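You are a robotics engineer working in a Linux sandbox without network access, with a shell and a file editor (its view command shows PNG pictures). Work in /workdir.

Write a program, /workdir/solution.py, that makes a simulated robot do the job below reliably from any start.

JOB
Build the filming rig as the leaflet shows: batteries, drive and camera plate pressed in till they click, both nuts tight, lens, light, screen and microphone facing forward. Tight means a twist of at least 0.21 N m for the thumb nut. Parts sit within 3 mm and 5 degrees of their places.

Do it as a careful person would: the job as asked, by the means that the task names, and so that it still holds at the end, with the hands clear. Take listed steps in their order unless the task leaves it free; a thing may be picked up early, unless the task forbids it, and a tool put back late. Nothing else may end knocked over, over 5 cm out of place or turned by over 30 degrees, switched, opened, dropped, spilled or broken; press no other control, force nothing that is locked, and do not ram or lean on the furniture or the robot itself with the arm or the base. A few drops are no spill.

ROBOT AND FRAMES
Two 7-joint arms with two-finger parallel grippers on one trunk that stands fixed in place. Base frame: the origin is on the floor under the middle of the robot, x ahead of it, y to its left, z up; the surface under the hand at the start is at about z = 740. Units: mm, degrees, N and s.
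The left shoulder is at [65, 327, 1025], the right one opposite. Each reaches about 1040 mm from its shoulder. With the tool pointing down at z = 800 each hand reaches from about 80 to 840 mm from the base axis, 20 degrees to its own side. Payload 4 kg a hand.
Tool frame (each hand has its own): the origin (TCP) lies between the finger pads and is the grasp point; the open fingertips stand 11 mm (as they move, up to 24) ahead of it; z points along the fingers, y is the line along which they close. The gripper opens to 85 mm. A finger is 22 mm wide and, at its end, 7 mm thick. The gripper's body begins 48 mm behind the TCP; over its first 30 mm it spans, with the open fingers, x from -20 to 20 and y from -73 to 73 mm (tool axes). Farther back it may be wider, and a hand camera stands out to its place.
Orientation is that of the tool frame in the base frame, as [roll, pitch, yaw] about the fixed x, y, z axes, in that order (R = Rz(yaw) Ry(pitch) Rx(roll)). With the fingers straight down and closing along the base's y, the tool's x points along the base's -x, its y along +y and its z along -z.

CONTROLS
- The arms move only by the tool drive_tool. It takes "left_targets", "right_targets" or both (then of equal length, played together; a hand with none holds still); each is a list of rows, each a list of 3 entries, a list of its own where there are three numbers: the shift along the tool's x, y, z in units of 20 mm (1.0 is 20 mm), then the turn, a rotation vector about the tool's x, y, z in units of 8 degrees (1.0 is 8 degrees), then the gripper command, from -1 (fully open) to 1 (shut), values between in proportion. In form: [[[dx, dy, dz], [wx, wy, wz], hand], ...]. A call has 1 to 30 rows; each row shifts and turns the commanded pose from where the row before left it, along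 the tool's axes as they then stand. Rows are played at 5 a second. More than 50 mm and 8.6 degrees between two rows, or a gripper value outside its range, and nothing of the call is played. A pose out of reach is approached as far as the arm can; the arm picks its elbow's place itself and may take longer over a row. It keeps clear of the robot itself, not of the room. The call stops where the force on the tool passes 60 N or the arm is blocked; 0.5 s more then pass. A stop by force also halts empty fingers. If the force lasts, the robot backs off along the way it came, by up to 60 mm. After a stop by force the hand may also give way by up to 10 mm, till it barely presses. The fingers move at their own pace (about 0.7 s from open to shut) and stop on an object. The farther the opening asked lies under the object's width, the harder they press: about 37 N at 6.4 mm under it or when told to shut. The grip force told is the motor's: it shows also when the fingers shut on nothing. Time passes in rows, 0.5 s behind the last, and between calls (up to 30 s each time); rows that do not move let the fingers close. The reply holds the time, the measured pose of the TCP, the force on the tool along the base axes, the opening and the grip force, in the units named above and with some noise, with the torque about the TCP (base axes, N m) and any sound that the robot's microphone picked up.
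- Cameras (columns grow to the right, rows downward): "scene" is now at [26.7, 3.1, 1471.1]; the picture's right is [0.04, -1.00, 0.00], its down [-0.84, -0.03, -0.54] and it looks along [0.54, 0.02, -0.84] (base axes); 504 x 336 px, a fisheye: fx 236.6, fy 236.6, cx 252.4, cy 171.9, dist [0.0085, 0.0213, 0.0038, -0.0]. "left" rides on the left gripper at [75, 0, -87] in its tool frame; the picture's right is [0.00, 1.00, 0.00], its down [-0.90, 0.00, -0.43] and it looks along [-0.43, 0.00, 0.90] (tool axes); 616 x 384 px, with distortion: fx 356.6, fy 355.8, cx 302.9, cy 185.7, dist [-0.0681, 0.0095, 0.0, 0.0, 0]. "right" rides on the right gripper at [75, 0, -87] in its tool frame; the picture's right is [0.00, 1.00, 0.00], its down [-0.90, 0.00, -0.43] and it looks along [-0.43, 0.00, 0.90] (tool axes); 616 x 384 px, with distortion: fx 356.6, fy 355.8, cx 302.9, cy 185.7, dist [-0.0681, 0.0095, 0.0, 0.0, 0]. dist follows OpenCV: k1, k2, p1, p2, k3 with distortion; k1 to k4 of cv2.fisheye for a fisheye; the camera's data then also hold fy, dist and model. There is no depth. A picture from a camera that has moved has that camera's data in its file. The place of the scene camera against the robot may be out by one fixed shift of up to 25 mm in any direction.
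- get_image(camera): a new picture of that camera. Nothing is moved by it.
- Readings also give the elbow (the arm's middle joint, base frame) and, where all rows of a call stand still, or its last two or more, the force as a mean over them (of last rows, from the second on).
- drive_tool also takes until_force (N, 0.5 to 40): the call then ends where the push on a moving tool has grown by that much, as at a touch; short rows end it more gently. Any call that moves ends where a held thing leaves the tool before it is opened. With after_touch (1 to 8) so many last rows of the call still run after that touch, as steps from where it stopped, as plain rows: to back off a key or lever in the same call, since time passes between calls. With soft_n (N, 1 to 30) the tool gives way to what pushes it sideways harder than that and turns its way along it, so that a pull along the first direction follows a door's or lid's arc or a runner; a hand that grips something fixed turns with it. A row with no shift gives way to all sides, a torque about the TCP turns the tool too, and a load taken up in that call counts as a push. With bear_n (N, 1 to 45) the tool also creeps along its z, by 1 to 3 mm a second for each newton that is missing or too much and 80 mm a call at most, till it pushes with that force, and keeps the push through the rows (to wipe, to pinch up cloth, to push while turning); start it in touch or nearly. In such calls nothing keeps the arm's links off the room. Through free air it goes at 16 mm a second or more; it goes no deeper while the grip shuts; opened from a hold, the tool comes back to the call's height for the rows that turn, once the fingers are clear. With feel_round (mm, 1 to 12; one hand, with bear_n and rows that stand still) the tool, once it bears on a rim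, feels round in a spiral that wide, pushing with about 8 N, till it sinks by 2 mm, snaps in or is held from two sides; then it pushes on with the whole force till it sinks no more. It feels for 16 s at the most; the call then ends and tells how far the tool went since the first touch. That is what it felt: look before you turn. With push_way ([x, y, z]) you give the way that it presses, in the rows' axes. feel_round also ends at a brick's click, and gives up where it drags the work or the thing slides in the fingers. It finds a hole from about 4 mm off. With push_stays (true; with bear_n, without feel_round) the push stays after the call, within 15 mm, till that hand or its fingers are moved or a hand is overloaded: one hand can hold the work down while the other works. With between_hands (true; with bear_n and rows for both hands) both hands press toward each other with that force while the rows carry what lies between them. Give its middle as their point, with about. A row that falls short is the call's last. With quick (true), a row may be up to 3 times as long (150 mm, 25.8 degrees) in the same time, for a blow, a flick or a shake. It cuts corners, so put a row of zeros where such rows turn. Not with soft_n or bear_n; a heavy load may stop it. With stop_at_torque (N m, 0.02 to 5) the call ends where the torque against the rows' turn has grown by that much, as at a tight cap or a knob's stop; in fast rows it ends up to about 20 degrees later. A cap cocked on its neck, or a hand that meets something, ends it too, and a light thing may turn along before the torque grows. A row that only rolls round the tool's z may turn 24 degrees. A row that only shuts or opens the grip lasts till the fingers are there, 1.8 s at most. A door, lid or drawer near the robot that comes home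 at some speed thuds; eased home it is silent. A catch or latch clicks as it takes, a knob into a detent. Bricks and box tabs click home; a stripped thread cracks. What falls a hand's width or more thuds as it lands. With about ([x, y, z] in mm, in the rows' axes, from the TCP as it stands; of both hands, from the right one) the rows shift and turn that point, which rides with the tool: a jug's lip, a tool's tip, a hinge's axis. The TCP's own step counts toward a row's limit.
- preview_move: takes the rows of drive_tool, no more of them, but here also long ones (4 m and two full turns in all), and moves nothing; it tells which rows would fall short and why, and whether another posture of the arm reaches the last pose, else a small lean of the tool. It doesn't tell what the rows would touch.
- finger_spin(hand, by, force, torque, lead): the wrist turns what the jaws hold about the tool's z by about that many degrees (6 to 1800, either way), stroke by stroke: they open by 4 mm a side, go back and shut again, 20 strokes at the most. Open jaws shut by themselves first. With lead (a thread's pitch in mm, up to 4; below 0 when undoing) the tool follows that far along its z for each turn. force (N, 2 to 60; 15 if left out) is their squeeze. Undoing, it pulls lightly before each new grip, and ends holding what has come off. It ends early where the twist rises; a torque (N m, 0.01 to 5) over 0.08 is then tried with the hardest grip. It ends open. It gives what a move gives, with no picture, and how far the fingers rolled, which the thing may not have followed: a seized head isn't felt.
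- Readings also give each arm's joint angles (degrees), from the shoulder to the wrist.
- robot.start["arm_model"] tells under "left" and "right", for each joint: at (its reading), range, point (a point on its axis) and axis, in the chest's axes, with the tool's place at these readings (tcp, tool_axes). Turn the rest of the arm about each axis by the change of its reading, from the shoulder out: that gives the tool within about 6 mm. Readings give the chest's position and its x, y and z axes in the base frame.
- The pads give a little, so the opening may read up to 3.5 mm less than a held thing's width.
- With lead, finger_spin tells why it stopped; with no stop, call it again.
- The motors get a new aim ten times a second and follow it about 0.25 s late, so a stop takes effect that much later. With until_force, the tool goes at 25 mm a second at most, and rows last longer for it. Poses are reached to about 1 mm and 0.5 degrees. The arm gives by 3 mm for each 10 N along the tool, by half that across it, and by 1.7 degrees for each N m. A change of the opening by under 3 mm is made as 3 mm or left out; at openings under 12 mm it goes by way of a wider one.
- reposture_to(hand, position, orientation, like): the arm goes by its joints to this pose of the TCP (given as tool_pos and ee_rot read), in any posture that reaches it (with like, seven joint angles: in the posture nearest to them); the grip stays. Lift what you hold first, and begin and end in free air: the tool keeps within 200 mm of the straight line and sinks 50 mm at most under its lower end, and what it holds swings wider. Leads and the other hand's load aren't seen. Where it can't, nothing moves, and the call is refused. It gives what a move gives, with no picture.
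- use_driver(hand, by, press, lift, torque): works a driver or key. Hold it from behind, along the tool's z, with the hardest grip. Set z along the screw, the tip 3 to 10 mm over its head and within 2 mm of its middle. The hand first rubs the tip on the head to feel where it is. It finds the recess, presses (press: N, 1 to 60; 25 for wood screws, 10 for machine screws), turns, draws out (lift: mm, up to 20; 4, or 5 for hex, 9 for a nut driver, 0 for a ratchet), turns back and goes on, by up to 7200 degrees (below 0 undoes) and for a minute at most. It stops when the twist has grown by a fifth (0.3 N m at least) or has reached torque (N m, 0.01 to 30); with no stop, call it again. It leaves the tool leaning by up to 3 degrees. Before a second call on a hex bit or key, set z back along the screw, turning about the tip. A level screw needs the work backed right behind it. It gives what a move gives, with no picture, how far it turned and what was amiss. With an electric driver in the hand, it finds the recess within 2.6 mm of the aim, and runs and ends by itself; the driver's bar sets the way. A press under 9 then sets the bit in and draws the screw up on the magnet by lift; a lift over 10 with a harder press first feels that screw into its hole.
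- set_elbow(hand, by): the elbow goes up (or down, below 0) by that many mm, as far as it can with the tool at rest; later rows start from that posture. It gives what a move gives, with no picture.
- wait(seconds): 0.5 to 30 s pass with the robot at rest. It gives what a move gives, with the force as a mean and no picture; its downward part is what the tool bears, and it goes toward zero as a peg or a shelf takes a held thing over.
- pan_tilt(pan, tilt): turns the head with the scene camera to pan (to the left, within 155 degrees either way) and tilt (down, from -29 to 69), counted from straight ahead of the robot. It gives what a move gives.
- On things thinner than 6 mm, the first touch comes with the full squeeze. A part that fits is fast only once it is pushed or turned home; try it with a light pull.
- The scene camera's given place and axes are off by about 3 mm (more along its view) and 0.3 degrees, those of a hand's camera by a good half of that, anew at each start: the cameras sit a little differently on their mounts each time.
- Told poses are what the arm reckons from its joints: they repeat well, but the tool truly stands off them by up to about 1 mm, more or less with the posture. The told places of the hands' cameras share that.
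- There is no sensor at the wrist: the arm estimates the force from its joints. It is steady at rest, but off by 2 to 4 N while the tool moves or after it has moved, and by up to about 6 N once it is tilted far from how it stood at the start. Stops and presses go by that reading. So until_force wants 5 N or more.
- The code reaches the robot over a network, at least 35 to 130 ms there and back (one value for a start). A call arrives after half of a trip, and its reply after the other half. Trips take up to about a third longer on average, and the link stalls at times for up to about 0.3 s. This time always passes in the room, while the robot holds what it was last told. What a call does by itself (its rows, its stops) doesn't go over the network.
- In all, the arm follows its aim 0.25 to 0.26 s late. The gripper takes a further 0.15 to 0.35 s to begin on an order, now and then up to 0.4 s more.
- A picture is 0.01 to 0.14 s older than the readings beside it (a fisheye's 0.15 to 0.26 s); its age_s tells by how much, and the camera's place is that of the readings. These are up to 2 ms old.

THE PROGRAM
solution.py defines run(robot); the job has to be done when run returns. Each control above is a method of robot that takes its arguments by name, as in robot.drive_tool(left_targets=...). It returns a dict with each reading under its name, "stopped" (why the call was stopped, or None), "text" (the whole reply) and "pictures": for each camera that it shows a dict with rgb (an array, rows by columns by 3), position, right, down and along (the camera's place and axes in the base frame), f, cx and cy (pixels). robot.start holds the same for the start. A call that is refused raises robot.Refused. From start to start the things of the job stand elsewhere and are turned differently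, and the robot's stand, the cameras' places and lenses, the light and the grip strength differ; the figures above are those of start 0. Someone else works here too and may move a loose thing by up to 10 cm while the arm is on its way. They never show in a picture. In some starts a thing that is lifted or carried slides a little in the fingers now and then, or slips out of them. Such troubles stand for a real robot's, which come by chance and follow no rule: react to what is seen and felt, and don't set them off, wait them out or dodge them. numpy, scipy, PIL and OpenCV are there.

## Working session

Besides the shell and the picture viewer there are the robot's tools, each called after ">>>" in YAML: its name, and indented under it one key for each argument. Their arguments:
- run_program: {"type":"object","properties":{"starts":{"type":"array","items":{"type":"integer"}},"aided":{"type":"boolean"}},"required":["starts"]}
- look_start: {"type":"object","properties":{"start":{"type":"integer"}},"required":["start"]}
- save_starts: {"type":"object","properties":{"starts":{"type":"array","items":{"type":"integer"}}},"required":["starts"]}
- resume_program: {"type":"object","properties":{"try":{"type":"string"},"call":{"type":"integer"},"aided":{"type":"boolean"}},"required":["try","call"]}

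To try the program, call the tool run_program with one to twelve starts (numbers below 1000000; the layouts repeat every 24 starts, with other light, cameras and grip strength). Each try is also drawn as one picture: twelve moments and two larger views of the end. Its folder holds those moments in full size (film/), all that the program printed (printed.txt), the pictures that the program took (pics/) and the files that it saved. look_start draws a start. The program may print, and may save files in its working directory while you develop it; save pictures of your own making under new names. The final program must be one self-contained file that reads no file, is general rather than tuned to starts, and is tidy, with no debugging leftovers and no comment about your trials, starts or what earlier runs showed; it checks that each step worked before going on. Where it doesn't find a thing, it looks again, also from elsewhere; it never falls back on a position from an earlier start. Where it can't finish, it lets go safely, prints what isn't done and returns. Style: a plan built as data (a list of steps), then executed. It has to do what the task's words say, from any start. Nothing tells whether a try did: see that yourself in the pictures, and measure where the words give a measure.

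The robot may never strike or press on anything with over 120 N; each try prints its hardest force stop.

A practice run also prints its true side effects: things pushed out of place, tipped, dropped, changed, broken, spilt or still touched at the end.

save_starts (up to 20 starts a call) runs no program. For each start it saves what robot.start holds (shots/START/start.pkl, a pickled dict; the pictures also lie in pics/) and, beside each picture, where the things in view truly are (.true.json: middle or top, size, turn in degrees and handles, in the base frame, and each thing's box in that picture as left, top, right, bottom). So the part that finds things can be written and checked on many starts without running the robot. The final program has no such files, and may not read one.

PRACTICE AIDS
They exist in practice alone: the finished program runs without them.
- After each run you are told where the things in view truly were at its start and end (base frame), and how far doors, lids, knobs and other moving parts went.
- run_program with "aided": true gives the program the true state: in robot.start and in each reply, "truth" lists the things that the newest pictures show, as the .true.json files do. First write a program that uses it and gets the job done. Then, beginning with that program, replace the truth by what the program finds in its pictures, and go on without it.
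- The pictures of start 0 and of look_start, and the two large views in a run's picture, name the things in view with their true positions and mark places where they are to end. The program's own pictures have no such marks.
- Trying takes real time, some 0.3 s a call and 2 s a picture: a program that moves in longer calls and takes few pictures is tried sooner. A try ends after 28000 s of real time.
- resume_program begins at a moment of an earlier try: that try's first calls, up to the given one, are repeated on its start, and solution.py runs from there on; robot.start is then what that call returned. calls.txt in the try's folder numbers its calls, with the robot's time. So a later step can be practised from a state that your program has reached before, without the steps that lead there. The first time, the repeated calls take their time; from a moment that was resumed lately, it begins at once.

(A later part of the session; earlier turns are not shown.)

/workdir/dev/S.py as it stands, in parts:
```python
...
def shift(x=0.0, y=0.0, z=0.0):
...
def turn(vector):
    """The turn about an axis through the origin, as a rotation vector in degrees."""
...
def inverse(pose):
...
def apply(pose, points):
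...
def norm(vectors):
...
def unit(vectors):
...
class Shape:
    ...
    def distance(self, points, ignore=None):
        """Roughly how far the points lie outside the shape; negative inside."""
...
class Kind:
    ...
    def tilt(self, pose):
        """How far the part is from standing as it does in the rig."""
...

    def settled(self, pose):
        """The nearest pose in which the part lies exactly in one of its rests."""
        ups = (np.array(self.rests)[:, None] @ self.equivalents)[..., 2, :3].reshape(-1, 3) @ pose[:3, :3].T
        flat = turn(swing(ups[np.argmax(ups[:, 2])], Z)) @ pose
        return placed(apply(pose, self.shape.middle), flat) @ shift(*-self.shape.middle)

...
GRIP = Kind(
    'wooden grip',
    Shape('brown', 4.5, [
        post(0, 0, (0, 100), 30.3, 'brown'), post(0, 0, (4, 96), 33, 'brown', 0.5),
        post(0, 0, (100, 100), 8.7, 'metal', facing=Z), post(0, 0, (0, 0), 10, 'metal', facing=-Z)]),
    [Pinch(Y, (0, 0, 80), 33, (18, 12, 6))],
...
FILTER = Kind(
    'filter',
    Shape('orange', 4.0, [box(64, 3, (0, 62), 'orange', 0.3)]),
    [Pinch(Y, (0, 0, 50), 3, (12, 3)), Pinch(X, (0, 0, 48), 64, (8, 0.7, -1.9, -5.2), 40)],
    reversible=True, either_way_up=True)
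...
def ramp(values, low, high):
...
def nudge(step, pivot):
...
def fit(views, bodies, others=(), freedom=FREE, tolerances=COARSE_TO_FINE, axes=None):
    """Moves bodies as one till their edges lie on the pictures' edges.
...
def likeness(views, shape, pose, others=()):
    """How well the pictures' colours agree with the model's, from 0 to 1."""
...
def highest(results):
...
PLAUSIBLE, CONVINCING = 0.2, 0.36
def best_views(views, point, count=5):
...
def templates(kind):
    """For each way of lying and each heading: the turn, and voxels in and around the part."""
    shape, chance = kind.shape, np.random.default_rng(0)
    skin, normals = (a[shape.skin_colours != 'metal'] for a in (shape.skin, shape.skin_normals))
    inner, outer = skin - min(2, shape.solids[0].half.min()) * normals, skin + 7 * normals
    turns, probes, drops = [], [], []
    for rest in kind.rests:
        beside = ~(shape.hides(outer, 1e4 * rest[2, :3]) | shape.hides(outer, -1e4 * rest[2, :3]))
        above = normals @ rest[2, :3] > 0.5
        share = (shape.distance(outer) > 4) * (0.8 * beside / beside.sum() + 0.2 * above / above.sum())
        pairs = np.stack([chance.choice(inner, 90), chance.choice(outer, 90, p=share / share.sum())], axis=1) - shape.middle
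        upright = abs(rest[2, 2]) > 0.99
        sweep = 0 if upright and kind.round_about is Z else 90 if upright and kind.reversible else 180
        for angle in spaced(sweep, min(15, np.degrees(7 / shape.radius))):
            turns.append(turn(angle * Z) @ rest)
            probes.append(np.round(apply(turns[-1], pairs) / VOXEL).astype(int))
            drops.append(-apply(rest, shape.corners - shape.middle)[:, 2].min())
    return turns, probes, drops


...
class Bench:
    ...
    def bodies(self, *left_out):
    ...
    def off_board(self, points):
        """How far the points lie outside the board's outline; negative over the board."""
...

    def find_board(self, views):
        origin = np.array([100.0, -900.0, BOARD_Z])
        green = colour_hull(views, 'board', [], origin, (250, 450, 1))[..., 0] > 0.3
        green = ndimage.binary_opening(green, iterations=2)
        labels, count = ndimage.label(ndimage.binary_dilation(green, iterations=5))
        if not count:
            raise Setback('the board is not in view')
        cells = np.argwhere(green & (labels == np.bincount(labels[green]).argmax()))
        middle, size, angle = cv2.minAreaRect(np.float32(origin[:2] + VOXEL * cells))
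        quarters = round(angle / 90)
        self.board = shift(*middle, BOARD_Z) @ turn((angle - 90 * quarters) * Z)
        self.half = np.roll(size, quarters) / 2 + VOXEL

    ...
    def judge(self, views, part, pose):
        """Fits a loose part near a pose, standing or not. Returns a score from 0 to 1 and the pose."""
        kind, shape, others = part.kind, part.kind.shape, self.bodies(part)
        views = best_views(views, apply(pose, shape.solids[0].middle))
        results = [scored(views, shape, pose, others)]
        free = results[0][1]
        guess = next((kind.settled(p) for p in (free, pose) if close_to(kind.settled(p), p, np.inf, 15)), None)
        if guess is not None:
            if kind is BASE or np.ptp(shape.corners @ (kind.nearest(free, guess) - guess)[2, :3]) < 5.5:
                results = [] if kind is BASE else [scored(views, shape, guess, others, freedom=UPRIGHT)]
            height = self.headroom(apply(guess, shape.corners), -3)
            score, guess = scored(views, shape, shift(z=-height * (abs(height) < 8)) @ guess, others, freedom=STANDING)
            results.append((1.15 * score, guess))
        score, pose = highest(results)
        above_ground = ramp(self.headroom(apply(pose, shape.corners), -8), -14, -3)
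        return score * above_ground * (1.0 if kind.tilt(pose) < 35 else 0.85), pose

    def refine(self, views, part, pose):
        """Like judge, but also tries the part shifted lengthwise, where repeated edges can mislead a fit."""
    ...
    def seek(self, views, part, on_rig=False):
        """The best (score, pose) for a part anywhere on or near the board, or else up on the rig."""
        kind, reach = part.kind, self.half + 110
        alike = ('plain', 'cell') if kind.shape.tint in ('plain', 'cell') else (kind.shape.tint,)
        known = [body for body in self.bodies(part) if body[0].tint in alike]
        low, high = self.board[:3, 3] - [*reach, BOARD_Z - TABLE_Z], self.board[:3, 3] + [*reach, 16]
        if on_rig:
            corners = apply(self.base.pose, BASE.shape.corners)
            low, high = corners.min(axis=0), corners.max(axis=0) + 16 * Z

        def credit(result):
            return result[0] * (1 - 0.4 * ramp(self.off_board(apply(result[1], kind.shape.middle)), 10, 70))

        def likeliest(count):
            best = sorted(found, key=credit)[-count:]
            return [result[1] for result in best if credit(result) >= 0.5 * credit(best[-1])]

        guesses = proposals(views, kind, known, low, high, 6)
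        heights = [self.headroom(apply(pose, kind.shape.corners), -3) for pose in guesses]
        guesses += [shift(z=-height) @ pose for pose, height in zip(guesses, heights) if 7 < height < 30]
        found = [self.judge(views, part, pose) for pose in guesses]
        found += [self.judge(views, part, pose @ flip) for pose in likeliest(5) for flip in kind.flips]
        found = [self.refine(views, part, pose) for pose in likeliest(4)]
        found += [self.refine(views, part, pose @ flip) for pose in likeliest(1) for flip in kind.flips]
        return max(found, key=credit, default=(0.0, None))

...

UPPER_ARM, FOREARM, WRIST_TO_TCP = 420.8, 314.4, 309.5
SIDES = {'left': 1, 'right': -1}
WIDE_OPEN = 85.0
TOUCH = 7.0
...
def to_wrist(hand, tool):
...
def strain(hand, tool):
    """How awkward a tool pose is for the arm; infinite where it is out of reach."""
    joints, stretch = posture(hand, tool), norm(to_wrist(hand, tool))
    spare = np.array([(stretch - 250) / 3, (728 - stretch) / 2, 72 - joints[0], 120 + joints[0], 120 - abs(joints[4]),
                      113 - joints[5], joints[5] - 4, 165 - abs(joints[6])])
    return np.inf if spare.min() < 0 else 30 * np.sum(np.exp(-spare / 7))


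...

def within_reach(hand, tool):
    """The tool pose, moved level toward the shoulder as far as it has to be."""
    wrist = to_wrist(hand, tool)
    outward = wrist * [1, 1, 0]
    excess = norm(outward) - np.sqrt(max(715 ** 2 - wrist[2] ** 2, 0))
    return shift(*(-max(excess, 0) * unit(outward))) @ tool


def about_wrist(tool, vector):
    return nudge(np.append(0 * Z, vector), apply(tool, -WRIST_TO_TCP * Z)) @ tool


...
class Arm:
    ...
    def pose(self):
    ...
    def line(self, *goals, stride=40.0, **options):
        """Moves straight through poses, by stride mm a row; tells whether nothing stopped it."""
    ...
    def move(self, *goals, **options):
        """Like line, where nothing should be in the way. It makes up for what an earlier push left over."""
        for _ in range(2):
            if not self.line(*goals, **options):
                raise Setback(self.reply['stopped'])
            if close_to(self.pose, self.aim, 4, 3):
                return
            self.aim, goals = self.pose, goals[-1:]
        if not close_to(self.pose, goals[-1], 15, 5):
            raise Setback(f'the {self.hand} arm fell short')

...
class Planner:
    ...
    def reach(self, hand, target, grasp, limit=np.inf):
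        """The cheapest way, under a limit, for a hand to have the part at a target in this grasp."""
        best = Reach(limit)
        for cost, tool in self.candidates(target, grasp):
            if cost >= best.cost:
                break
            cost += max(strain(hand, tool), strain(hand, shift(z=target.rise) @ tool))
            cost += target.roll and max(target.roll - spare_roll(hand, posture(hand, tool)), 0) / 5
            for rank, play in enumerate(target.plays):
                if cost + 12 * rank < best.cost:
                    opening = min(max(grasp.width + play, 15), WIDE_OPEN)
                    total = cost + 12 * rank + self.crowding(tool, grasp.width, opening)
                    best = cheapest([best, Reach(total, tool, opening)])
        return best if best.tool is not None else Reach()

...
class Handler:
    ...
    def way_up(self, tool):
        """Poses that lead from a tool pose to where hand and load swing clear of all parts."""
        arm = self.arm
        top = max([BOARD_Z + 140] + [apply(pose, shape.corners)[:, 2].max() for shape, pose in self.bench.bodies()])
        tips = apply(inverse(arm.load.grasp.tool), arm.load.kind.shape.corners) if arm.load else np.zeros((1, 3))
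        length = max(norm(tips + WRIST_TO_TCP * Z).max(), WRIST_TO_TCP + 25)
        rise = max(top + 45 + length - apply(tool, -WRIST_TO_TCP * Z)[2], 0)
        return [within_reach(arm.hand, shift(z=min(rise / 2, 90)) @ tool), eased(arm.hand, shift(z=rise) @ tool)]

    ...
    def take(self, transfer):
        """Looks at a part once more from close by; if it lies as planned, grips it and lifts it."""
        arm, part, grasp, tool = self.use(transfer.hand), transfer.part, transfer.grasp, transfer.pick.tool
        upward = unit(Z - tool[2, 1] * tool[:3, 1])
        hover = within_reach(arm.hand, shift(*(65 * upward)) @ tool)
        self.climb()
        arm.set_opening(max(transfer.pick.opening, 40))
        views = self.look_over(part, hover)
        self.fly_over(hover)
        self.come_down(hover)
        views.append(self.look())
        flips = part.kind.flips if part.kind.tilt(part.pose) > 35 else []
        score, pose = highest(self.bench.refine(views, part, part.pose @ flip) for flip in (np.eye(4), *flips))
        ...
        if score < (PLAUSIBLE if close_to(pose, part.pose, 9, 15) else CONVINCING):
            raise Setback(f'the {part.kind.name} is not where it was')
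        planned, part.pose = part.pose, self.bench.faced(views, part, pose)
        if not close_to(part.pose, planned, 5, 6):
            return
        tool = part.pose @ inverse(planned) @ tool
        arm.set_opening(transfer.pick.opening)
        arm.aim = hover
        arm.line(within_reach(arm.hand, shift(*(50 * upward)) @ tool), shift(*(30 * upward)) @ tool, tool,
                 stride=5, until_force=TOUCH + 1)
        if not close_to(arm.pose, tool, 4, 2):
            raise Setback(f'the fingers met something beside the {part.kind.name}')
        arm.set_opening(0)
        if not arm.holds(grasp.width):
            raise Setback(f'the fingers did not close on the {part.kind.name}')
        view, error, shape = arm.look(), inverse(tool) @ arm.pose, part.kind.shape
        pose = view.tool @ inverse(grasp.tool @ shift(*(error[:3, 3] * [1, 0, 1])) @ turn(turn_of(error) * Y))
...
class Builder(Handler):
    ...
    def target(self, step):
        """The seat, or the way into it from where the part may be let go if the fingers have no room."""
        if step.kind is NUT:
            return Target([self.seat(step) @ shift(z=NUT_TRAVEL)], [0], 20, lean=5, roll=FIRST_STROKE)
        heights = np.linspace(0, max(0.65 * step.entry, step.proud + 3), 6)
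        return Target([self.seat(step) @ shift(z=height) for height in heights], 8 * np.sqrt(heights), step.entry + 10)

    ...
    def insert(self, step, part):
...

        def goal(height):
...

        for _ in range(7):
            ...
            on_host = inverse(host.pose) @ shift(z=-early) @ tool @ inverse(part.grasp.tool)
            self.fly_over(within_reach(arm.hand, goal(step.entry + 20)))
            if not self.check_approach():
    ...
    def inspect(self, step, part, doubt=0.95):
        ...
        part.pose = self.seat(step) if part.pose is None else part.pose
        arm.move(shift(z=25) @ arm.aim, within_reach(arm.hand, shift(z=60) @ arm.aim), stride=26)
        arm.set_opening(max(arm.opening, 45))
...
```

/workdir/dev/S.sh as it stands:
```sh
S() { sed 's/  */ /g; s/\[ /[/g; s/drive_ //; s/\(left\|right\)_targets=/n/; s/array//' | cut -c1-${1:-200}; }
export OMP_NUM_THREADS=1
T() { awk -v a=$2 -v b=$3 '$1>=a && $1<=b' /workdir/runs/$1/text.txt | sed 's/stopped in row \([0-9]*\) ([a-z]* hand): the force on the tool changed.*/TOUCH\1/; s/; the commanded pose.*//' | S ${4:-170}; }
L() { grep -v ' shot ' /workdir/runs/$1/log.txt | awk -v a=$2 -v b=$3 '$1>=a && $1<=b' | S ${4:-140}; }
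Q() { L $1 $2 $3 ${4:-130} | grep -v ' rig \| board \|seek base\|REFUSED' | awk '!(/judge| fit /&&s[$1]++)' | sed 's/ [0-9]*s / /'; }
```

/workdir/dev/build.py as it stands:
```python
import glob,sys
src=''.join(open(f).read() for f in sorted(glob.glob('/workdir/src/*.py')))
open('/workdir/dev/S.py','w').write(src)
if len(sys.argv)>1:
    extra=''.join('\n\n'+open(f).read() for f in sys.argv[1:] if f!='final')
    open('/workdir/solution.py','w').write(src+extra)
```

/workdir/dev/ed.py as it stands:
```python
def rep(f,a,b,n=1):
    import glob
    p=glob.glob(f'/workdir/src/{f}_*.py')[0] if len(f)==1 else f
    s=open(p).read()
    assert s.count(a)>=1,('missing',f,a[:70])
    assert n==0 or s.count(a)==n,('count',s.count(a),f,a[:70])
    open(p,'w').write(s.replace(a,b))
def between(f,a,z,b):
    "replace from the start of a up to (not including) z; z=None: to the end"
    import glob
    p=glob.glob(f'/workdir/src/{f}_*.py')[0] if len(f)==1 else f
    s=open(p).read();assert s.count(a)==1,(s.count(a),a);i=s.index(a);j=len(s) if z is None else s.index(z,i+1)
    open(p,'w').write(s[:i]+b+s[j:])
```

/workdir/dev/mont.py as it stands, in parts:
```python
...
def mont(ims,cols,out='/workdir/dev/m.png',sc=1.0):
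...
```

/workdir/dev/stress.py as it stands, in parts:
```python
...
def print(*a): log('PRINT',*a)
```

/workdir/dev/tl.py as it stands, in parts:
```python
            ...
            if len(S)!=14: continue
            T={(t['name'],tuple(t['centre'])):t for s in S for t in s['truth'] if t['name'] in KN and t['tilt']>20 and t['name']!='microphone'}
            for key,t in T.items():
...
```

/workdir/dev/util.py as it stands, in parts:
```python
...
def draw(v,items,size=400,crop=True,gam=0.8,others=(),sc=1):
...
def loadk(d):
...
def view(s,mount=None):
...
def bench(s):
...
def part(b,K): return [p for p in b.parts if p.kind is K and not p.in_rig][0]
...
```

```bash
cd /workdir/dev; cp -r ../src /tmp/src_before_021; cat > e1.py <<'EOF'
from ed import *
rep('f',"""UPPER_ARM, FOREARM, WRIST_TO_TCP = 420.8, 314.4, 309.5
""","""UPPER_ARM, FOREARM, WRIST_TO_TCP = 420.8, 314.4, 309.5
EASY_STRETCH, FULL_STRETCH = 715.0, 728.0
""")
rep('f',"""    spare = np.array([(stretch - 250) / 3, (728 - stretch) / 2, 72 - joints[0], 120 + joints[0], 120 - abs(joints[4]),
                      113 - joints[5], joints[5] - 4, 165 - abs(joints[6])])
""","""    spare = np.array([(stretch - 250) / 3, (FULL_STRETCH - stretch) / 2, 72 - joints[0], 120 + joints[0],
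                      120 - abs(joints[4]), 113 - joints[5], joints[5] - 4, 165 - abs(joints[6])])
""")
between('f',"def within_reach(hand, tool):","def about_wrist",'''def within_reach(hand, tool, stretch=EASY_STRETCH):
    """The tool pose, moved level toward the shoulder as far as it has to be."""
    wrist = to_wrist(hand, tool)
    outward = wrist * [1, 1, 0]
    excess = norm(outward) - np.sqrt(max(stretch ** 2 - wrist[2] ** 2, 0))
    return shift(*(-max(excess, 0) * unit(outward))) @ tool


def raised(hand, tool, height, upward=Z):
    """The pose as straight over a tool pose as the arm can make it."""
    return within_reach(hand, shift(*(height * upward)) @ tool, FULL_STRETCH)


''')
rep('g',"""            cost += target.roll and""","""            cost += 1.5 * norm((raised(hand, tool, target.rise + 80) - tool)[:2, 3])
            cost += target.roll and""")
rep('h',"[within_reach(arm.hand, shift(z=min(rise / 2, 90)) @ tool), eased","[raised(arm.hand, tool, min(rise / 2, 90)), eased")
rep('h',"hover = within_reach(arm.hand, shift(*(65 * upward)) @ tool)","hover = raised(arm.hand, tool, 65, upward)")
rep('h',"""        arm.line(within_reach(arm.hand, shift(*(50 * upward)) @ tool), shift(*(30 * upward)) @ tool, tool,
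                 stride=5, until_force=TOUCH + 1)
""","""        arm.line(*(raised(arm.hand, tool, height, upward) for height in (50, 30)), tool,
                 stride=5, until_force=TOUCH + 1)
""")
rep('i',"within_reach(arm.hand, goal(step.entry + 20))","raised(arm.hand, goal(0), step.entry + 20)",2)
rep('i',"within_reach(arm.hand, shift(z=60) @ arm.aim)","raised(arm.hand, arm.aim, 60)")
rep('i',"heights = np.linspace(0, max(0.65 * step.entry, step.proud + 3), 6)","heights = np.linspace(0, np.clip(0.65 * step.entry, step.proud + 3, 55), 6)")
EOF
python3 e1.py && python3 build.py; cat dry.py; ls /tmp/b*.pkl | head -40; cat util.py; cat spy.py
```

```text
from util import *
for k in sys.argv[1:]:
    print(k,flush=True);dry(loadb(k))
/tmp/b24.pkl
/tmp/b26.pkl
/tmp/b31.pkl
/tmp/b34.pkl
/tmp/b49.pkl
/tmp/b50.pkl
/tmp/b51.pkl
/tmp/b52.pkl
/tmp/b53.pkl
/tmp/b54.pkl
/tmp/b56.pkl
/tmp/b57.pkl
/tmp/b60.pkl
/tmp/b62.pkl
/tmp/b63.pkl
/tmp/b70.pkl
import sys,pickle,glob,time
sys.path.insert(0,'/workdir/dev')
from S import *
from mont import mont
np.set_printoptions(precision=2,suppress=True,linewidth=170)
def toolof(r,h):
    T=shift(*r[h+'_tool_pos']);T[:3,:3]=Rotation.from_euler('xyz',r[h+'_ee_rot'],degrees=True).as_matrix();return T
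def mkview(s,mount=None):
    h=s['cam'];v=View(s,toolof(s['read'],h),s['read'][h+'_grip_width'],mount[h] if mount else np.eye(4));v.shot=s;return v
def load(d): return pickle.load(open(sorted(glob.glob(f'/workdir/runs/{d}/shots.pkl'))[-1],'rb'))
def ortho(v,pose,xr,yr,z,res):
    gx,gy=np.meshgrid(np.arange(*xr,res),np.arange(yr[1],yr[0],-res))
    px,_=v.project(apply(pose,np.dstack([gx,gy,gx*0+z])))
    return cv2.remap(v.rgb,px.astype(np.float32),None,cv2.INTER_CUBIC)
def draw(v,items,size=400,crop=True,gam=0.8,others=(),sc=1):
    P=[]
    for sh,po in items:
        t=Tracing(v,sh,po,others,1);P.append(v.project(t.world)[0])
    A=np.vstack(P) if P else np.zeros((0,2))
    if crop and len(A):
        c=(A.max(0)+A.min(0))/2;r=(A.max(0)-A.min(0)).max()/2+10;k=size/2/r;o=size/2-k*c;dim=(size,size)
    elif crop: k=size/616;o=np.zeros(2);dim=(size,size)
    else: k=sc;o=np.zeros(2);dim=(int(616*sc),int(384*sc))
    im=cv2.warpAffine(v.rgb,np.array([[k,0,o[0]],[0,k,o[1]]],float),dim,flags=cv2.INTER_CUBIC)
    im=(255*(im/255.)**gam).astype(np.uint8)
    for p in A*k+o: cv2.circle(im,(int(p[0]*16),int(p[1]*16)),14,(255,0,255) if not crop else (255,255,0),-1,cv2.LINE_AA,4)
    return im
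KN={'rig base':BASE,'rig battery':BATTERY,'video drive':DRIVE,'camera plate':PLATE,'video camera':CAMERA,'wooden grip':GRIP,'top bar':BAR,'thumb nut':NUT,'video light':LIGHT,'sound receiver':RECEIVER,'microphone cradle':CRADLE,'warm filter':FILTER,'microphone':MICROPHONE}
def truepose(t): return shift(*t['centre'])@turn(Z*t['yaw'])@shift(*-KN[t['name']].shape.middle)
def loadk(d):
    f=open(sorted(glob.glob(f'/workdir/runs/{d}/shots.pk'))[-1],'rb');L=[]
    while 1:
        try: L.append(pickle.load(f))
        except EOFError: return L
def view(s,mount=None):
    h=s['cam'];m=s['mount'] if mount is None else mount[h]
    if norm(m[:3,3])<20: m=shift(75.07,0,-87.3)@turn([-20,-19.95,88.33])@m
    v=View(s,toolof(s['read'],h),s['read'][h+'_grip_width'],m);v.shot=s;return v
def bench(s):
    b=Bench(*s['board']);b.stands=np.zeros((0,3))
    for p,(n,P,r,g) in zip(b.parts,s['parts']): p.pose=p.first_pose=P;p.in_rig=r;p.grasp=g and Grasp(*g)
    return b
def resurvey(S):
    V=[view(s) for s in S if 'survey' in s['where']][:20];b=Bench();b.find_board(V);b.find_rig(V)
    for h in SIDES: calibrate([v for v in V if v.shot['cam']==h],*b.base.body)
    b.move_rig(b.fit_rig(best_views(V,b.base.pose[:3,3],6))[1]);b.take_stock(V);return b,V
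def lean(T): return None if T is None else round(angle_between(T[:3,2],-Z))
def dry(b):
    B=Builder.__new__(Builder);B.bench=b;got=[];B.take=got.append
    for st in PLAN:
        for k in range(4):
            t0=time.time()
            try: so=B.fetch(st,STOPOVER_COST*(1+3*k))
            except Setback as e: print('FAIL',e);return
            t=got[-1];r=Planner(b,t.part).reach(t.hand,so or B.target(st),t.grasp);P=r.tool@inverse(t.grasp.tool)
            if so or t.cost>75 or t.grasp.cost>20: print('  ',st.kind.name,t.hand[0],'cost',round(t.cost),'w',t.grasp.width,'g',t.grasp.cost,'pick',lean(t.pick.tool),round(t.pick.cost),'place',lean(r.tool),round(r.cost),('STOP',P[:3,3].round(),round(st.kind.tilt(P))) if so else round(B.height_over_seat(st,P)),f'{time.time()-t0:.0f}s')
            t.part.pose=P
            if not so: t.part.pose=B.seat(st);t.part.in_rig=True;break
def loadb(k):
    P,bo,h,st=pickle.load(open(f'/tmp/b{k}.pkl','rb'));b=Bench(bo,h);b.stands=st
    for p,q in zip(b.parts,P): p.pose=p.first_pose=q
    return b
def at(S,n): return min(S,key=lambda s:abs(s['n']-n))
def held(s):
    b=bench(s);p=[p for p in b.parts if p.grasp][0];return b,p
def part(b,K): return [p for p in b.parts if p.kind is K and not p.in_rig][0]
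def good(s,tol=3.5):
    "bench of a shot, and the parts whose believed pose agrees with the truth"
    b=bench(s);G=[];tool=toolof(s['read'],s['cam'])
    for p in b.parts:
        if p.pose is None: continue
        if p.grasp: p.pose=tool@inverse(p.grasp.tool)
        m=apply(p.pose,p.kind.shape.middle)
        if any(KN.get(t['name']) is p.kind and norm(m-t['centre'])<tol for t in s['truth'] or []): G.append(p)
    return b,G
import pickle,time,os,sys,traceback,builtins
np.set_printoptions(precision=1,suppress=True,linewidth=200)
KN={'rig base':BASE,'rig battery':BATTERY,'video drive':DRIVE,'camera plate':PLATE,'video camera':CAMERA,'wooden grip':GRIP,'top bar':BAR,'thumb nut':NUT,'video light':LIGHT,'sound receiver':RECEIVER,'microphone cradle':CRADLE,'warm filter':FILTER,'microphone':MICROPHONE}
SPY=None
def log(*a):
    with open('log.txt','a') as f: builtins.print(f"{SPY.n} {SPY.last['clock']:.0f}s",*a,file=f)
def print(*a): builtins.print(*a);log('PRINT',*a)
def stack(): return '>'.join(f.name for f in traceback.extract_stack()[:-2] if f.name not in('<module>','run','f','w','command','play','<genexpr>','line','move','main','carry_out','bring','fetch','highest','real_run') and 'solution' in f.filename)
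class Spy:
    def __init__(s,r): s.r=r;s.start=r.start;s.Refused=r.Refused;s.shots=[];s.last=r.start;s.tag='';s.n=0;s.T=[]
    def __getattr__(s,n):
        def f(**k):
            t=time.time();s.n+=1
            try: d=getattr(s.r,n)(**k)
            except s.Refused: log('   REFUSED',stack(),{a:np.round(b).tolist() if isinstance(b,list) and len(b)<8 and 'targets' not in a else str(b)[:20] for a,b in k.items()});raise
            if n=='get_image':
                p=dict(d['pictures'][k['camera']]);p.update(truth=d.get('truth'),cam=k['camera'],tag=s.tag,where=stack(),n=s.n,read={k:v for k,v in s.last.items() if k not in('pictures','text','truth','arm_model')},
                  parts=[(q.kind.name,q.pose,q.in_rig,q.grasp and (q.grasp.tool,q.grasp.width)) for q in s.b.bench.parts],mount=s.b.arms[k['camera']].mount,board=(s.b.bench.board,s.b.bench.half))
                with open('shots.pk','ab') as g: pickle.dump(p,g)
                s.shots.append(0);s.T0=s.T;s.T=d.get('truth') or [];log('   shot',len(s.shots)-1,stack())
            else:
                s.last=d;h=k.get('hand') or ('left' if 'left_targets' in k else 'right')
                with open('text.txt','a') as g: builtins.print(s.n,d['clock'],stack(),h[0],n[:6],*[f'{a}={len(b) if "targets" in a else b}' for a,b in k.items() if a not in('hand','position','orientation','like','push_way')],np.array(d[h+'_tool_pos']),np.array(d[h+'_ee_rot']),'F',np.array(d[h+'_contact_force']),'w',d[h+'_grip_width'],*(['Tz',d[h+'_torque'][2]] if 'screw' in stack() else []),np.int32(d[h+'_joint angles']),(d['stopped'] or '')[:110],*re.findall('heard.*|fingers rolled.*|.*felt.*|.*first touch.*',d['text']),f'{time.time()-t:.0f}',file=g)
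            return d
        return f
def terr(K,P):
    T=[t for t in SPY.T if KN.get(t['name']) is K]
    if P is None or not T: return ''
    m=apply(P,K.shape.middle);t=min(T,key=lambda t:norm(m-t['centre']));dy=wrap(heading(P[:3,0])-t['yaw']) if K is not MICROPHONE else wrap(heading(P[:3,1])-90-t['yaw'])
    if K.reversible: dy=wrap(2*dy)/2
    return f"err {m-t['centre']} yaw {0 if K.round_about is Z else dy:.1f} tilt {K.tilt(P):.1f}/{t['tilt']}"
def wrapm(c,n,after):
    o=getattr(c,n)
    def w(*a,**k):
        t=time.process_time();r=o(*a,**k)
        try: after(r,time.process_time()-t,*a,**k)
        except Exception as e: log('SPYERR',n,repr(e))
        return r
    setattr(c,n,w)
def lean(T): return None if T is None else round(angle_between(T[:3,2],-Z))
wrapm(Bench,'refine',lambda r,t,b,v,p,q: 'seek' in stack() or log('   judge',p.kind.name,round(r[0],2),apply(r[1],p.kind.shape.middle),round(p.kind.tilt(r[1])),terr(p.kind,r[1])))
wrapm(Bench,'seek',lambda r,t,b,v,p,**k: log('   seek',p.kind.name,round(r[0],2),r[1] is not None and (apply(r[1],p.kind.shape.middle),round(p.kind.tilt(r[1]))),terr(p.kind,r[1]),f'{t:.0f}s'))
wrapm(Bench,'fit_rig',lambda r,t,b,*a: log('   rig',round(r[0],2),apply(r[1],b.base.pose[:3,3]),round(heading((r[1]@b.base.pose)[:,0]),2),terr(BASE,r[1]@b.base.pose)))
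wrapm(Bench,'find_board',lambda r,t,b,v: log('   board',b.board[:3,3],turn_of(b.board)[2].round(1),b.half))
wrapm(Planner,'transfer',lambda r,t,p,s0,g,*a: 'stopover' in stack() or log('   plan',p.kind.name,len(g.poses),round(r.cost,1),r.hand,r.grasp and (r.grasp.width,r.grasp.cost,lean(r.grasp.tool),lean(r.pick.tool),round(r.pick.cost),r.pick.opening),f'{t:.1f}s'))
wrapm(Handler,'calibrate_camera',lambda r,t,s,h,v: log('   mount',h,s.arm.mount[:3,3],turn_of(s.arm.mount).round(2).tolist()))
wrapm(Builder,'lower',lambda r,t,s,st,g,e: log('   lower',r,round(e,1),s.arm.pose[:3,3]-g[:3,3]))
wrapm(Builder,'press_top',lambda r,t,s,*a: log('   press_top',round(r,1),s.arm.clicked))
SC=[]
_scored=scored
def scored(*a,**k):
    r=_scored(*a,**k);SC.append(r);del SC[:-40]
    if sys._getframe(1).f_code.co_name in('screw_down','follow_rig') or stack().endswith('inspect'):
        K=[K for K in KIT if K.shape is a[1]][0];log('   fit',stack(),K.name,round(r[0],2),(inverse(a[2])@r[1])[:3,3],turn_of(inverse(a[2])@r[1]),terr(K,r[1]))
    return r
_ls=Handler.load_is_steady
def w(s,v):
    p=s.arm.load;g=p.grasp;b=copy.copy(v);b.blockers=v.blockers[:1];F=lambda: round(fit([b],[(g.appearance,p.pose)],(),(.01,)*6,(0.5,),v.tool)[1],2)
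    f=F();r=_ls(s,v);d=inverse(v.tool)@p.pose@g.tool
    log('   held' if r else '   SLID',p.kind.name,f,F(),apply(d,Z*10)-Z*10,turn_of(d),terr(p.kind,p.pose));return r
Handler.load_is_steady=w
_co=Builder.carry_out
def w(s,step):
    SPY.b=s;SPY.tag=step.title;log('STEP',step.title);_co(s,step)
Builder.carry_out=w
real_run=run
def run(robot):
    global SPY
    SPY=Spy(robot);t=time.time()
    try: real_run(SPY)
    except Exception as e: log(traceback.format_exc());builtins.print('CRASH',repr(e)[:100])
    d=robot.get_image(camera='scene');pickle.dump(d.get('truth'),open('end.pkl','wb'))
    log('END',round(time.time()-t),'cpu',round(time.process_time()))
```

```bash
cd /workdir/dev; source S.sh; (timeout 500 python3 tl.py '020_start*' > /tmp/tl_before.txt 2>&1 &) ; sleep 3; cat > e1.py <<'EOF'
from ed import *
rep('e',"""    def find_board(self, views):""","""    def overlap(self, part, pose):
        \"\"\"How deep a part at this pose would reach into other parts.\"\"\"
        points = apply(pose, part.kind.shape.skin)
        near = [(shape, other) for shape, other in self.bodies(part)
                if norm(points - apply(other, shape.middle)).min() < shape.radius]
        return -min((shape.distance(apply(inverse(other), points)).min() for shape, other in near), default=0.0)

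    def find_board(self, views):""")
rep('e',"""        return score * above_ground * (1.0 if kind.tilt(pose) < 35 else 0.85), pose
""","""        unhindered = 1 - 0.15 * ramp(self.overlap(part, pose), 2, 5)
        return score * above_ground * unhindered * (1.0 if kind.tilt(pose) < 35 else 0.85), pose
""")
rep('e',"""        found = [self.refine(views, part, pose) for pose in likeliest(4)]
""","""        for _ in range(2):
            if part.first_pose is not None and highest(found)[0] < CONVINCING:
                found += [self.judge(views, part, tipped) for pose in likeliest(2) for tipped in kind.leanings(pose)]
        found = [self.refine(views, part, pose) for pose in likeliest(4)]
""")
rep('c',"""    def settled(self, pose):""","""    def leanings(self, pose):
        \"\"\"The pose tipped to all sides, as when the part leans on something.\"\"\"
        axes = (turn(angle * Z)[:3, 0] for angle in range(0, 360, 45))
        return [nudge(np.append(0 * Z, 25 * axis), apply(pose, self.shape.middle)) @ pose for axis in axes]

    def settled(self, pose):""")
EOF
python3 e1.py && python3 build.py; timeout 560 python3 tl.py '020_start*' > /tmp/tl_after.txt 2>&1; paste <(cut -c5- /tmp/tl_before.txt) <(cut -c5- /tmp/tl_after.txt) | cut -c1-150
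```

```text
100 161 thumb nut 23 0.5 1.1 26 0 2s 	100 161 thumb nut 23 0.5 1.1 26 0 2s 
100 161 drive 90 0.52 0.6 90 0 3s 	100 161 drive 90 0.52 0.6 90 0 3s 
100 325 thumb nut 23 0.38 0.8 29 0 1s 	100 325 thumb nut 23 0.39 0.9 29 0 2s 
101 127 battery 90 0.45 0.6 90 0 5s 	101 127 battery 90 0.45 0.6 90 0 5s 
101 233 battery 90 0.5 0.8 90 1 8s 	101 233 battery 90 0.5 0.8 90 1 8s 
101 968 battery 90 0.47 1.0 90 1 8s 	101 968 battery 90 0.47 1.0 90 1 10s 
101 1058 battery 90 0.32 18.9 180 1 7s BAD	101 1058 battery 90 0.33 18.6 180 1 8s BAD
102 129 thumb nut 31 0.39 1.7 24 0 2s 	102 129 thumb nut 31 0.39 1.7 24 0 2s 
102 129 thumb nut 26 0.51 0.9 27 0 2s 	102 129 thumb nut 26 0.51 0.9 27 0 2s 
102 229 thumb nut 31 0.56 1.8 33 0 1s 	102 229 thumb nut 31 0.56 1.8 33 0 1s 
102 229 thumb nut 26 0.51 0.6 28 0 2s 	102 229 thumb nut 26 0.51 0.6 28 0 2s 
102 654 cradle 68 0.48 0.6 70 0 2s 	102 654 cradle 68 0.48 0.6 70 0 2s 
102 717 cradle 68 0.42 2.3 70 0 3s 	102 717 cradle 68 0.42 2.3 70 0 3s 
102 851 thumb nut 25 0.51 1.3 25 0 1s 	102 851 thumb nut 25 0.51 1.3 25 0 1s 
103 123 light 90 0.36 1.2 90 0 9s 	103 123 light 90 0.36 1.2 90 0 9s 
103 304 light 90 0.37 1.9 90 0 10s 	103 304 light 90 0.37 1.9 90 0 11s 
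103 595 light 105 0.37 1.2 102 0 7s 	103 595 light 105 0.37 1.2 102 0 8s 
103 659 light 90 0.44 0.6 90 0 10s 	103 659 light 90 0.44 0.6 90 0 10s 
103 802 receiver 90 0.59 0.4 90 0 10s 	103 802 receiver 90 0.59 0.4 90 0 10s 
103 864 receiver 90 0.56 0.9 90 0 10s 	103 864 receiver 90 0.56 0.9 90 0 10s 
103 935 receiver 90 0.54 0.5 90 0 10s 	103 935 receiver 90 0.54 0.5 90 0 10s 
103 1101 cradle 53 0.36 2.6 55 0 3s 	103 1101 cradle 53 0.36 2.6 55 0 3s 
104 207 thumb nut 23 0.47 0.6 24 0 2s 	104 207 thumb nut 23 0.47 0.6 24 0 2s 
104 264 thumb nut 23 0.5 0.9 27 0 2s 	104 264 thumb nut 23 0.5 0.9 27 0 2s 
104 457 wooden grip 36 0.16 25.4 9 1 3s BAD	104 457 wooden grip 36 0.16 25.4 9 1 3s BAD
104 533 wooden grip 36 0.15 26.8 90 1 5s BAD	104 533 wooden grip 36 0.15 26.8 90 1 5s BAD
104 576 wooden grip 36 0.2 19.4 0 1 4s BAD	104 576 wooden grip 36 0.2 19.4 0 1 4s BAD
104 1290 receiver 67 0.4 1.1 63 0 8s 	104 1290 receiver 67 0.4 1.1 63 0 8s 
104 1396 receiver 90 0.33 0.5 90 1 17s 	104 1396 receiver 90 0.33 0.5 90 1 17s 
104 1463 receiver 90 0.51 0.2 90 0 11s 	104 1463 receiver 90 0.51 0.2 90 0 10s 
104 1614 receiver 70 0.34 77.2 0 1 15s BAD	104 1614 receiver 70 0.46 81.5 32 1 14s BAD
104 1704 receiver 87 0.31 92.1 35 1 10s BAD	104 1704 receiver 87 0.41 84.0 19 1 12s BAD
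104 1761 receiver 88 0.36 250.0 9 1 16s BAD	104 1761 receiver 88 0.35 250.2 9 1 16s BAD
104 1846 thumb nut 22 0.45 0.8 23 0 1s 	104 1846 thumb nut 22 0.45 0.8 23 0 1s 
104 1846 receiver 96 0.29 534.1 104 1 13s BAD	104 1846 receiver 96 0.3 522.5 168 1 16s BAD
104 1937 receiver 79 0.28 528.9 100 1 11s BAD	104 1937 receiver 79 0.28 528.9 100 1 14s BAD
104 1937 cradle 53 0.02 1076.5 12 1 3s BAD	104 1937 cradle 53 0.02 1076.5 12 1 3s BAD
104 1937 thumb nut 22 0.46 0.9 19 0 2s 	104 1937 thumb nut 22 0.46 0.9 19 0 2s 
104 1980 cradle 53 0.03 1073.0 0 1 3s BAD	104 1980 cradle 53 0.03 1073.0 0 1 3s BAD
104 1980 receiver 79 0.69 16.1 12 1 11s BAD	104 1980 receiver 79 0.58 16.1 12 1 14s BAD
105 279 wooden grip 90 0.37 0.9 90 0 2s 	105 279 wooden grip 90 0.37 0.9 90 0 3s 
105 279 thumb nut 21 0.55 0.6 17 0 2s 	105 279 thumb nut 21 0.55 0.6 17 0 2s 
105 489 light 90 0.45 0.6 90 0 12s 	105 489 light 90 0.45 0.6 90 0 13s 
105 489 thumb nut 21 0.52 0.6 15 0 2s 	105 489 thumb nut 21 0.52 0.6 15 0 2s 
105 666 cradle 53 0.44 0.9 55 0 4s 	105 666 cradle 53 0.44 0.9 55 0 4s 
105 716 cradle 68 0.31 0.9 70 1 4s 	105 716 cradle 68 0.31 0.9 70 1 9s 
106 235 wooden grip 90 0.19 47.4 0 1 7s BAD	106 235 wooden grip 90 0.19 47.4 0 1 10s BAD
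106 329 wooden grip 90 0.35 1.0 90 1 6s 	106 329 wooden grip 90 0.3 1.0 90 1 6s 
106 329 wooden grip 90 0.35 256.0 90 1 6s BAD	106 329 wooden grip 90 0.3 256.0 90 1 6s BAD
106 329 receiver 90 0.5 0.6 90 0 16s 	106 329 receiver 90 0.5 0.6 90 0 16s 
106 483 receiver 90 0.43 0.1 90 0 14s 	106 483 receiver 90 0.43 0.1 90 0 14s 
106 782 cradle 100 0.48 0.6 101 0 5s 	106 782 cradle 100 0.48 0.6 101 0 5s 
106 833 cradle 68 0.41 0.3 70 0 5s 	106 833 cradle 68 0.41 0.3 70 0 5s 
106 883 cradle 53 0.39 0.4 55 0 3s 	106 883 cradle 53 0.39 0.4 55 0 3s 
106 1005 filter 102 0.58 2.9 79 0 5s 	106 1005 filter 102 0.58 2.9 79 0 5s 
106 1081 filter 90 0.49 1.3 90 0 6s 	106 1081 filter 90 0.49 1.3 90 0 6s 
107 129 top bar 22 0.55 1.2 23 0 7s 	107 129 top bar 22 0.55 1.2 23 0 7s 
107 228 top bar 22 0.57 1.9 23 0 8s 	107 228 top bar 22 0.57 1.9 23 0 8s 
107 323 top bar 22 0.56 2.1 22 0 9s 	107 323 top bar 22 0.56 2.1 22 0 9s 
107 379 top bar 22 0.54 2.3 22 0 8s 	107 379 top bar 22 0.54 2.3 22 0 7s 
107 379 camera plate 90 0.48 0.5 90 0 6s 	107 379 camera plate 90 0.48 0.5 90 0 5s 
107 525 wooden grip 98 0.35 0.4 81 1 5s 	107 525 wooden grip 98 0.35 0.4 81 1 5s 
107 525 top bar 22 0.57 1.7 22 0 8s 	107 525 top bar 22 0.57 1.7 22 0 8s 
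107 584 wooden grip 98 0.37 745.4 0 0 3s BAD	107 584 wooden grip 98 0.37 745.4 0 0 3s BAD
107 584 top bar 22 0.57 2.1 22 0 9s 	107 584 top bar 22 0.57 2.1 22 0 10s 
107 685 wooden grip 91 0.4 1.0 90 0 3s 	107 685 wooden grip 91 0.4 1.0 90 0 2s 
107 1098 filter 90 0.41 1.0 90 0 5s 	107 1098 filter 90 0.41 1.0 90 0 5s 
96 476 light 74 0.42 19.9 107 0 11s BAD	96 476 light 74 0.41 1.5 74 0 11s 
96 566 light 180 0.26 134.2 90 1 19s BAD	96 566 light 180 0.26 134.3 90 1 21s BAD
96 629 light 180 0.25 134.4 0 1 16s BAD	96 629 light 180 0.29 150.9 32 1 17s BAD
97 658 filter 90 0.55 1.1 90 0 5s 	97 658 filter 90 0.55 1.1 90 0 5s 
98 247 thumb nut 25 0.56 0.4 27 0 2s 	98 247 thumb nut 25 0.56 0.4 27 0 2s 
98 341 thumb nut 25 0.43 1.7 31 0 2s 	98 341 thumb nut 25 0.43 1.7 31 0 2s 
98 607 light 90 0.48 1.7 90 0 10s 	98 607 light 90 0.48 1.7 90 0 11s 
98 899 filter 90 0.66 0.7 90 0 6s 	98 899 filter 90 0.66 0.7 90 0 6s 
99 330 wooden grip 90 0.41 0.9 90 0 3s 	99 330 wooden grip 90 0.41 0.9 90 0 3s 
	99 647 receiver 90 0.44 0.7 90 0 13s 
	99 896 filter 90 0.6 0.9 90 0 6s 
```

```bash
cd /workdir/dev; source S.sh; cat > t.py <<'EOF'
from util import *
A=loadk('020_start104');S=[s for s in A if 'survey' in s['where'] and s['n']<=457][-14:];del A
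b=bench(S[-1]);V=[view(s) for s in S]
t=[t for s in S for t in s['truth'] if t['name']=='wooden grip' and 20<t['tilt']<60][0];print(t);c=np.array(t['centre'])
for p in b.parts:
    if p.kind in(GRIP,FILTER): print(p.kind.name,p.in_rig,None if p.pose is None else apply(p.pose,p.kind.shape.middle))
p=[p for p in b.parts if p.kind is GRIP and not p.in_rig][0];p.pose=None
R=[b.judge(V,p,shift(*c)@turn(a*Z)@turn(36*X)@shift(z=-50)) for a in range(0,360,20)]
sc,P=highest(R);print(sc,apply(P,GRIP.shape.middle),GRIP.tilt(P),b.overlap(p,P))
W=best_views(V,c);print(fit(W,[(GRIP.shape,P)],b.bodies(p))[1],likeness(W,GRIP.shape,P,b.bodies(p)))
mont([draw(v,[(GRIP.shape,P)],250) for v in W])
EOF
python3 t.py
```

```text
{'name': 'wooden grip', 'centre': [647.0, 329.0, 798.0], 'size': [33.0, 33.0, 100.0], 'yaw': -40.0, 'tilt': 36, 'foot_top_z': [744.0, 852.0]}
filter False [639.01 352.6  779.02]
wooden grip False None
wooden grip False [ 622.58 -404.76  798.1 ]
0.3049557602575311 [646.68 329.32 798.3 ] 35.89643827903754 1.0991645683345155
0.4236648606079602 0.8497009413845115Traceback (most recent call last):
  File "/workdir/dev/t.py", line 11, in <module>
    mont([draw(v,[(GRIP.shape,P)],250) for v in W])
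    ~~~~^^^^^^^^^^^^^^^^^^^^^^^^^^^^^^^^^^^^^^^^^^^
TypeError: mont() missing 1 required positional argument: 'cols'
```

View /workdir/dev/m.png

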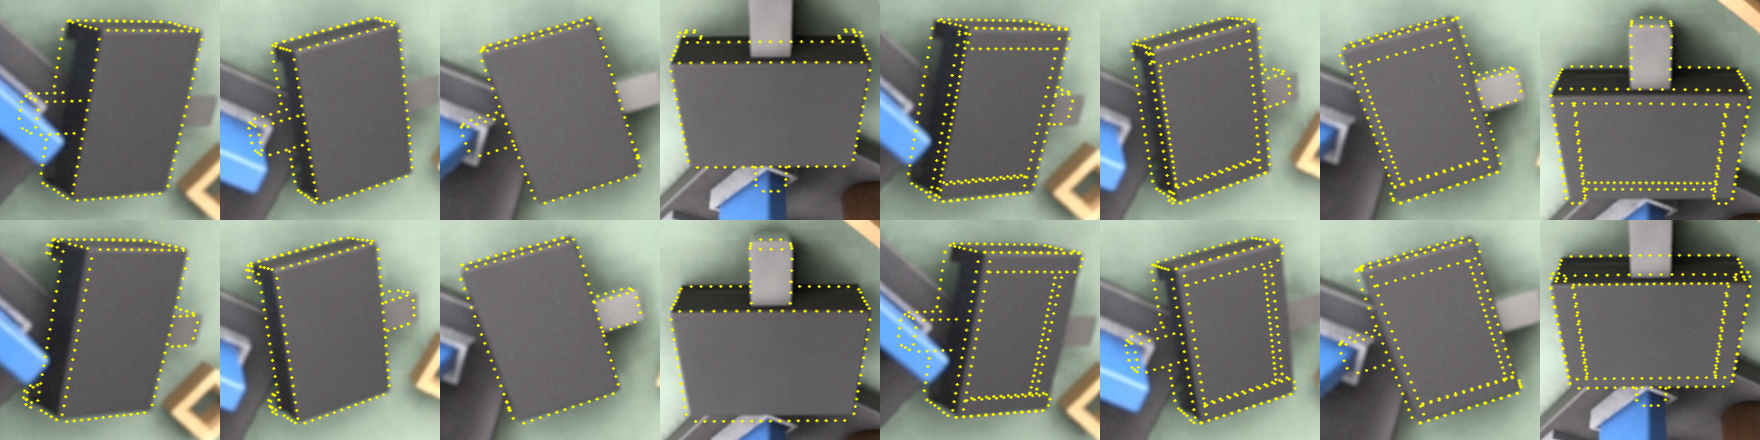

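```bash
cd /workdir/dev; source S.sh; cat > e1.py <<'EOF'
from ed import *
between('e',"        for _ in range(2):\n            if part.first_pose is not None and highest","        found = [self.refine(views, part, pose) for pose in likeliest(4)]","")
between('c',"    def leanings(self, pose):","    def settled(self, pose):","")
rep('e','''    """For each way of lying and each heading: the turn, and voxels in and around the part."""''','''    """For each way of lying or leaning and each heading: the turn, and voxels in and around the part."""''')
rep('e',"""    for rest in kind.rests:
        beside""","""    for rest in kind.rests + [turn(lean * X) for lean in (25, 45, 65) if kind is GRIP]:
        beside""")
EOF
python3 e1.py && python3 build.py; sed "s/t\['tilt'\]>20 and/t['tilt']>20 and t['name']=='wooden grip' and/" tl.py > t1.py; timeout 500 python3 t1.py '0[12][045]_start*'
```

```text
010 34 191 wooden grip 90 0.19 48.4 0 1 5s BAD
015 53 524 wooden grip 90 0.41 0.9 90 0 3s 
015 64 401 wooden grip 90 0.42 1.2 90 0 2s 
015 65 561 wooden grip 90 0.36 0.5 90 1 3s 
020 104 457 wooden grip 36 0.31 0.6 36 1 3s 
020 104 533 wooden grip 36 0.35 0.3 35 1 3s 
020 104 576 wooden grip 36 0.32 0.7 36 1 5s 
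020 105 279 wooden grip 90 0.37 0.9 90 0 4s 
020 106 235 wooden grip 90 0.19 47.4 0 1 6s BAD
020 106 329 wooden grip 90 0.3 1.0 90 1 7s 
020 106 329 wooden grip 90 0.3 256.0 90 1 7s BAD
020 107 525 wooden grip 98 0.35 0.4 81 1 5s 
020 107 584 wooden grip 98 0.37 745.4 0 0 4s BAD
020 107 685 wooden grip 91 0.4 1.0 90 0 4s 
020 99 330 wooden grip 90 0.41 0.9 90 0 5s 
```

```bash
cd /workdir/dev; source S.sh; cat > t.py <<'EOF'
from util import *
I=[]
for run,n in (('010_start34',191),('020_start106',235)):
    A=loadk(run);S=[s for s in A if 'survey' in s['where'] and s['n']<=n][-14:];del A
    b=bench(S[-1]);V=[view(s) for s in S]
    t=[t for s in S for t in s['truth'] if t['name']=='wooden grip' and 70<t['tilt']<110][0];print(t);c=np.array(t['centre'])
    print(b.off_board(c),apply(inverse(b.base.pose),c))
    p=min([p for p in b.parts if p.kind is GRIP and not p.in_rig],key=lambda p:0 if p.pose is None else norm(p.pose[:3,3]-c));p.pose=None
    R=[b.judge(V,p,shift(*c)@turn(a*Z)@turn(90*X)@shift(z=-50)) for a in range(0,180,15)]
    sc,P=highest(R);print(sc,apply(P,GRIP.shape.middle),GRIP.tilt(P),b.overlap(p,P))
    W=best_views(V,c);print(fit(W,[(GRIP.shape,P)],b.bodies(p))[1],likeness(W,GRIP.shape,P,b.bodies(p)))
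    I+=([draw(v,[(GRIP.shape,P)],250) for v in W]+[np.zeros((250,250,3),np.uint8)]*5)[:5]
mont(I,5)
EOF
python3 t.py
```

```text
{'name': 'wooden grip', 'centre': [663.0, -241.0, 757.0], 'size': [33.0, 33.0, 100.0], 'yaw': 87.0, 'tilt': 90, 'foot_top_z': [733.0, 780.0]}
68.50158288128353 [194.34 278.66   8.89]
0.24355507313749386 [ 662.2  -242.14  756.34] 89.99999987668465 -0.0
0.3608978821462439 0.7011437908496733
{'name': 'wooden grip', 'centre': [663.0, -241.0, 757.0], 'size': [33.0, 33.0, 100.0], 'yaw': 87.0, 'tilt': 90, 'foot_top_z': [733.0, 780.0]}
65.09269052720583 [193.13 276.56   8.47]
0.23765315149619218 [ 662.89 -240.83  758.35] 89.99999955507651 -0.0
0.39543220073881674 0.7060756129967388
```

View /workdir/dev/m.png

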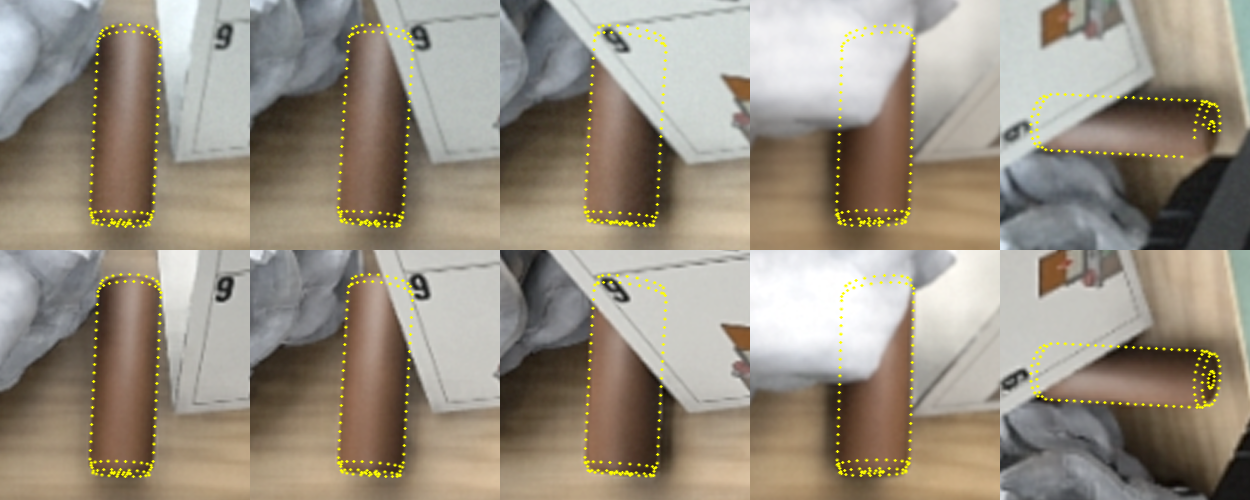

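```bash
cd /workdir/dev; source S.sh; cat > t.py <<'EOF'
from util import *
for run in ('010_start34','020_start106','016_start82'):
    A=loadk(run);last=None
    for s in A:
        for t in s['truth']:
            if t['name']=='wooden grip' and t['centre'][1]<-100 and (t['centre'],t['tilt'])!=last and not any(p[3] for p in s['parts'] if p[0]=='wooden grip'):
                last=(t['centre'],t['tilt']);print(run,s['n'],round(s['read']['clock']),s['tag'],s['where'][-30:],last)
EOF
python3 t.py | head -30
```

```text
010_start34 5 23 press in the left battery survey>look>look ([663.0, -241.0, 757.0], 90)
020_start106 5 25 press in the left battery survey>look>look ([663.0, -241.0, 757.0], 90)
020_start106 349 693 slide the left grip on take>look ([663.0, -241.0, 756.0], 90)
020_start106 414 839 slide the right grip on let_rest>inspect>look>look ([365.0, -161.0, 814.0], 0)
016_start82 5 24 press in the left battery survey>look>look ([663.0, -241.0, 757.0], 90)
016_start82 311 620 slide the right grip on take>look ([663.0, -241.0, 756.0], 90)
016_start82 338 657 slide the right grip on let_rest>inspect>look>look ([365.0, -161.0, 814.0], 180)
016_start82 470 1051 tighten the right thumb nut screw_down>look>look ([364.0, -161.0, 814.0], 180)
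```

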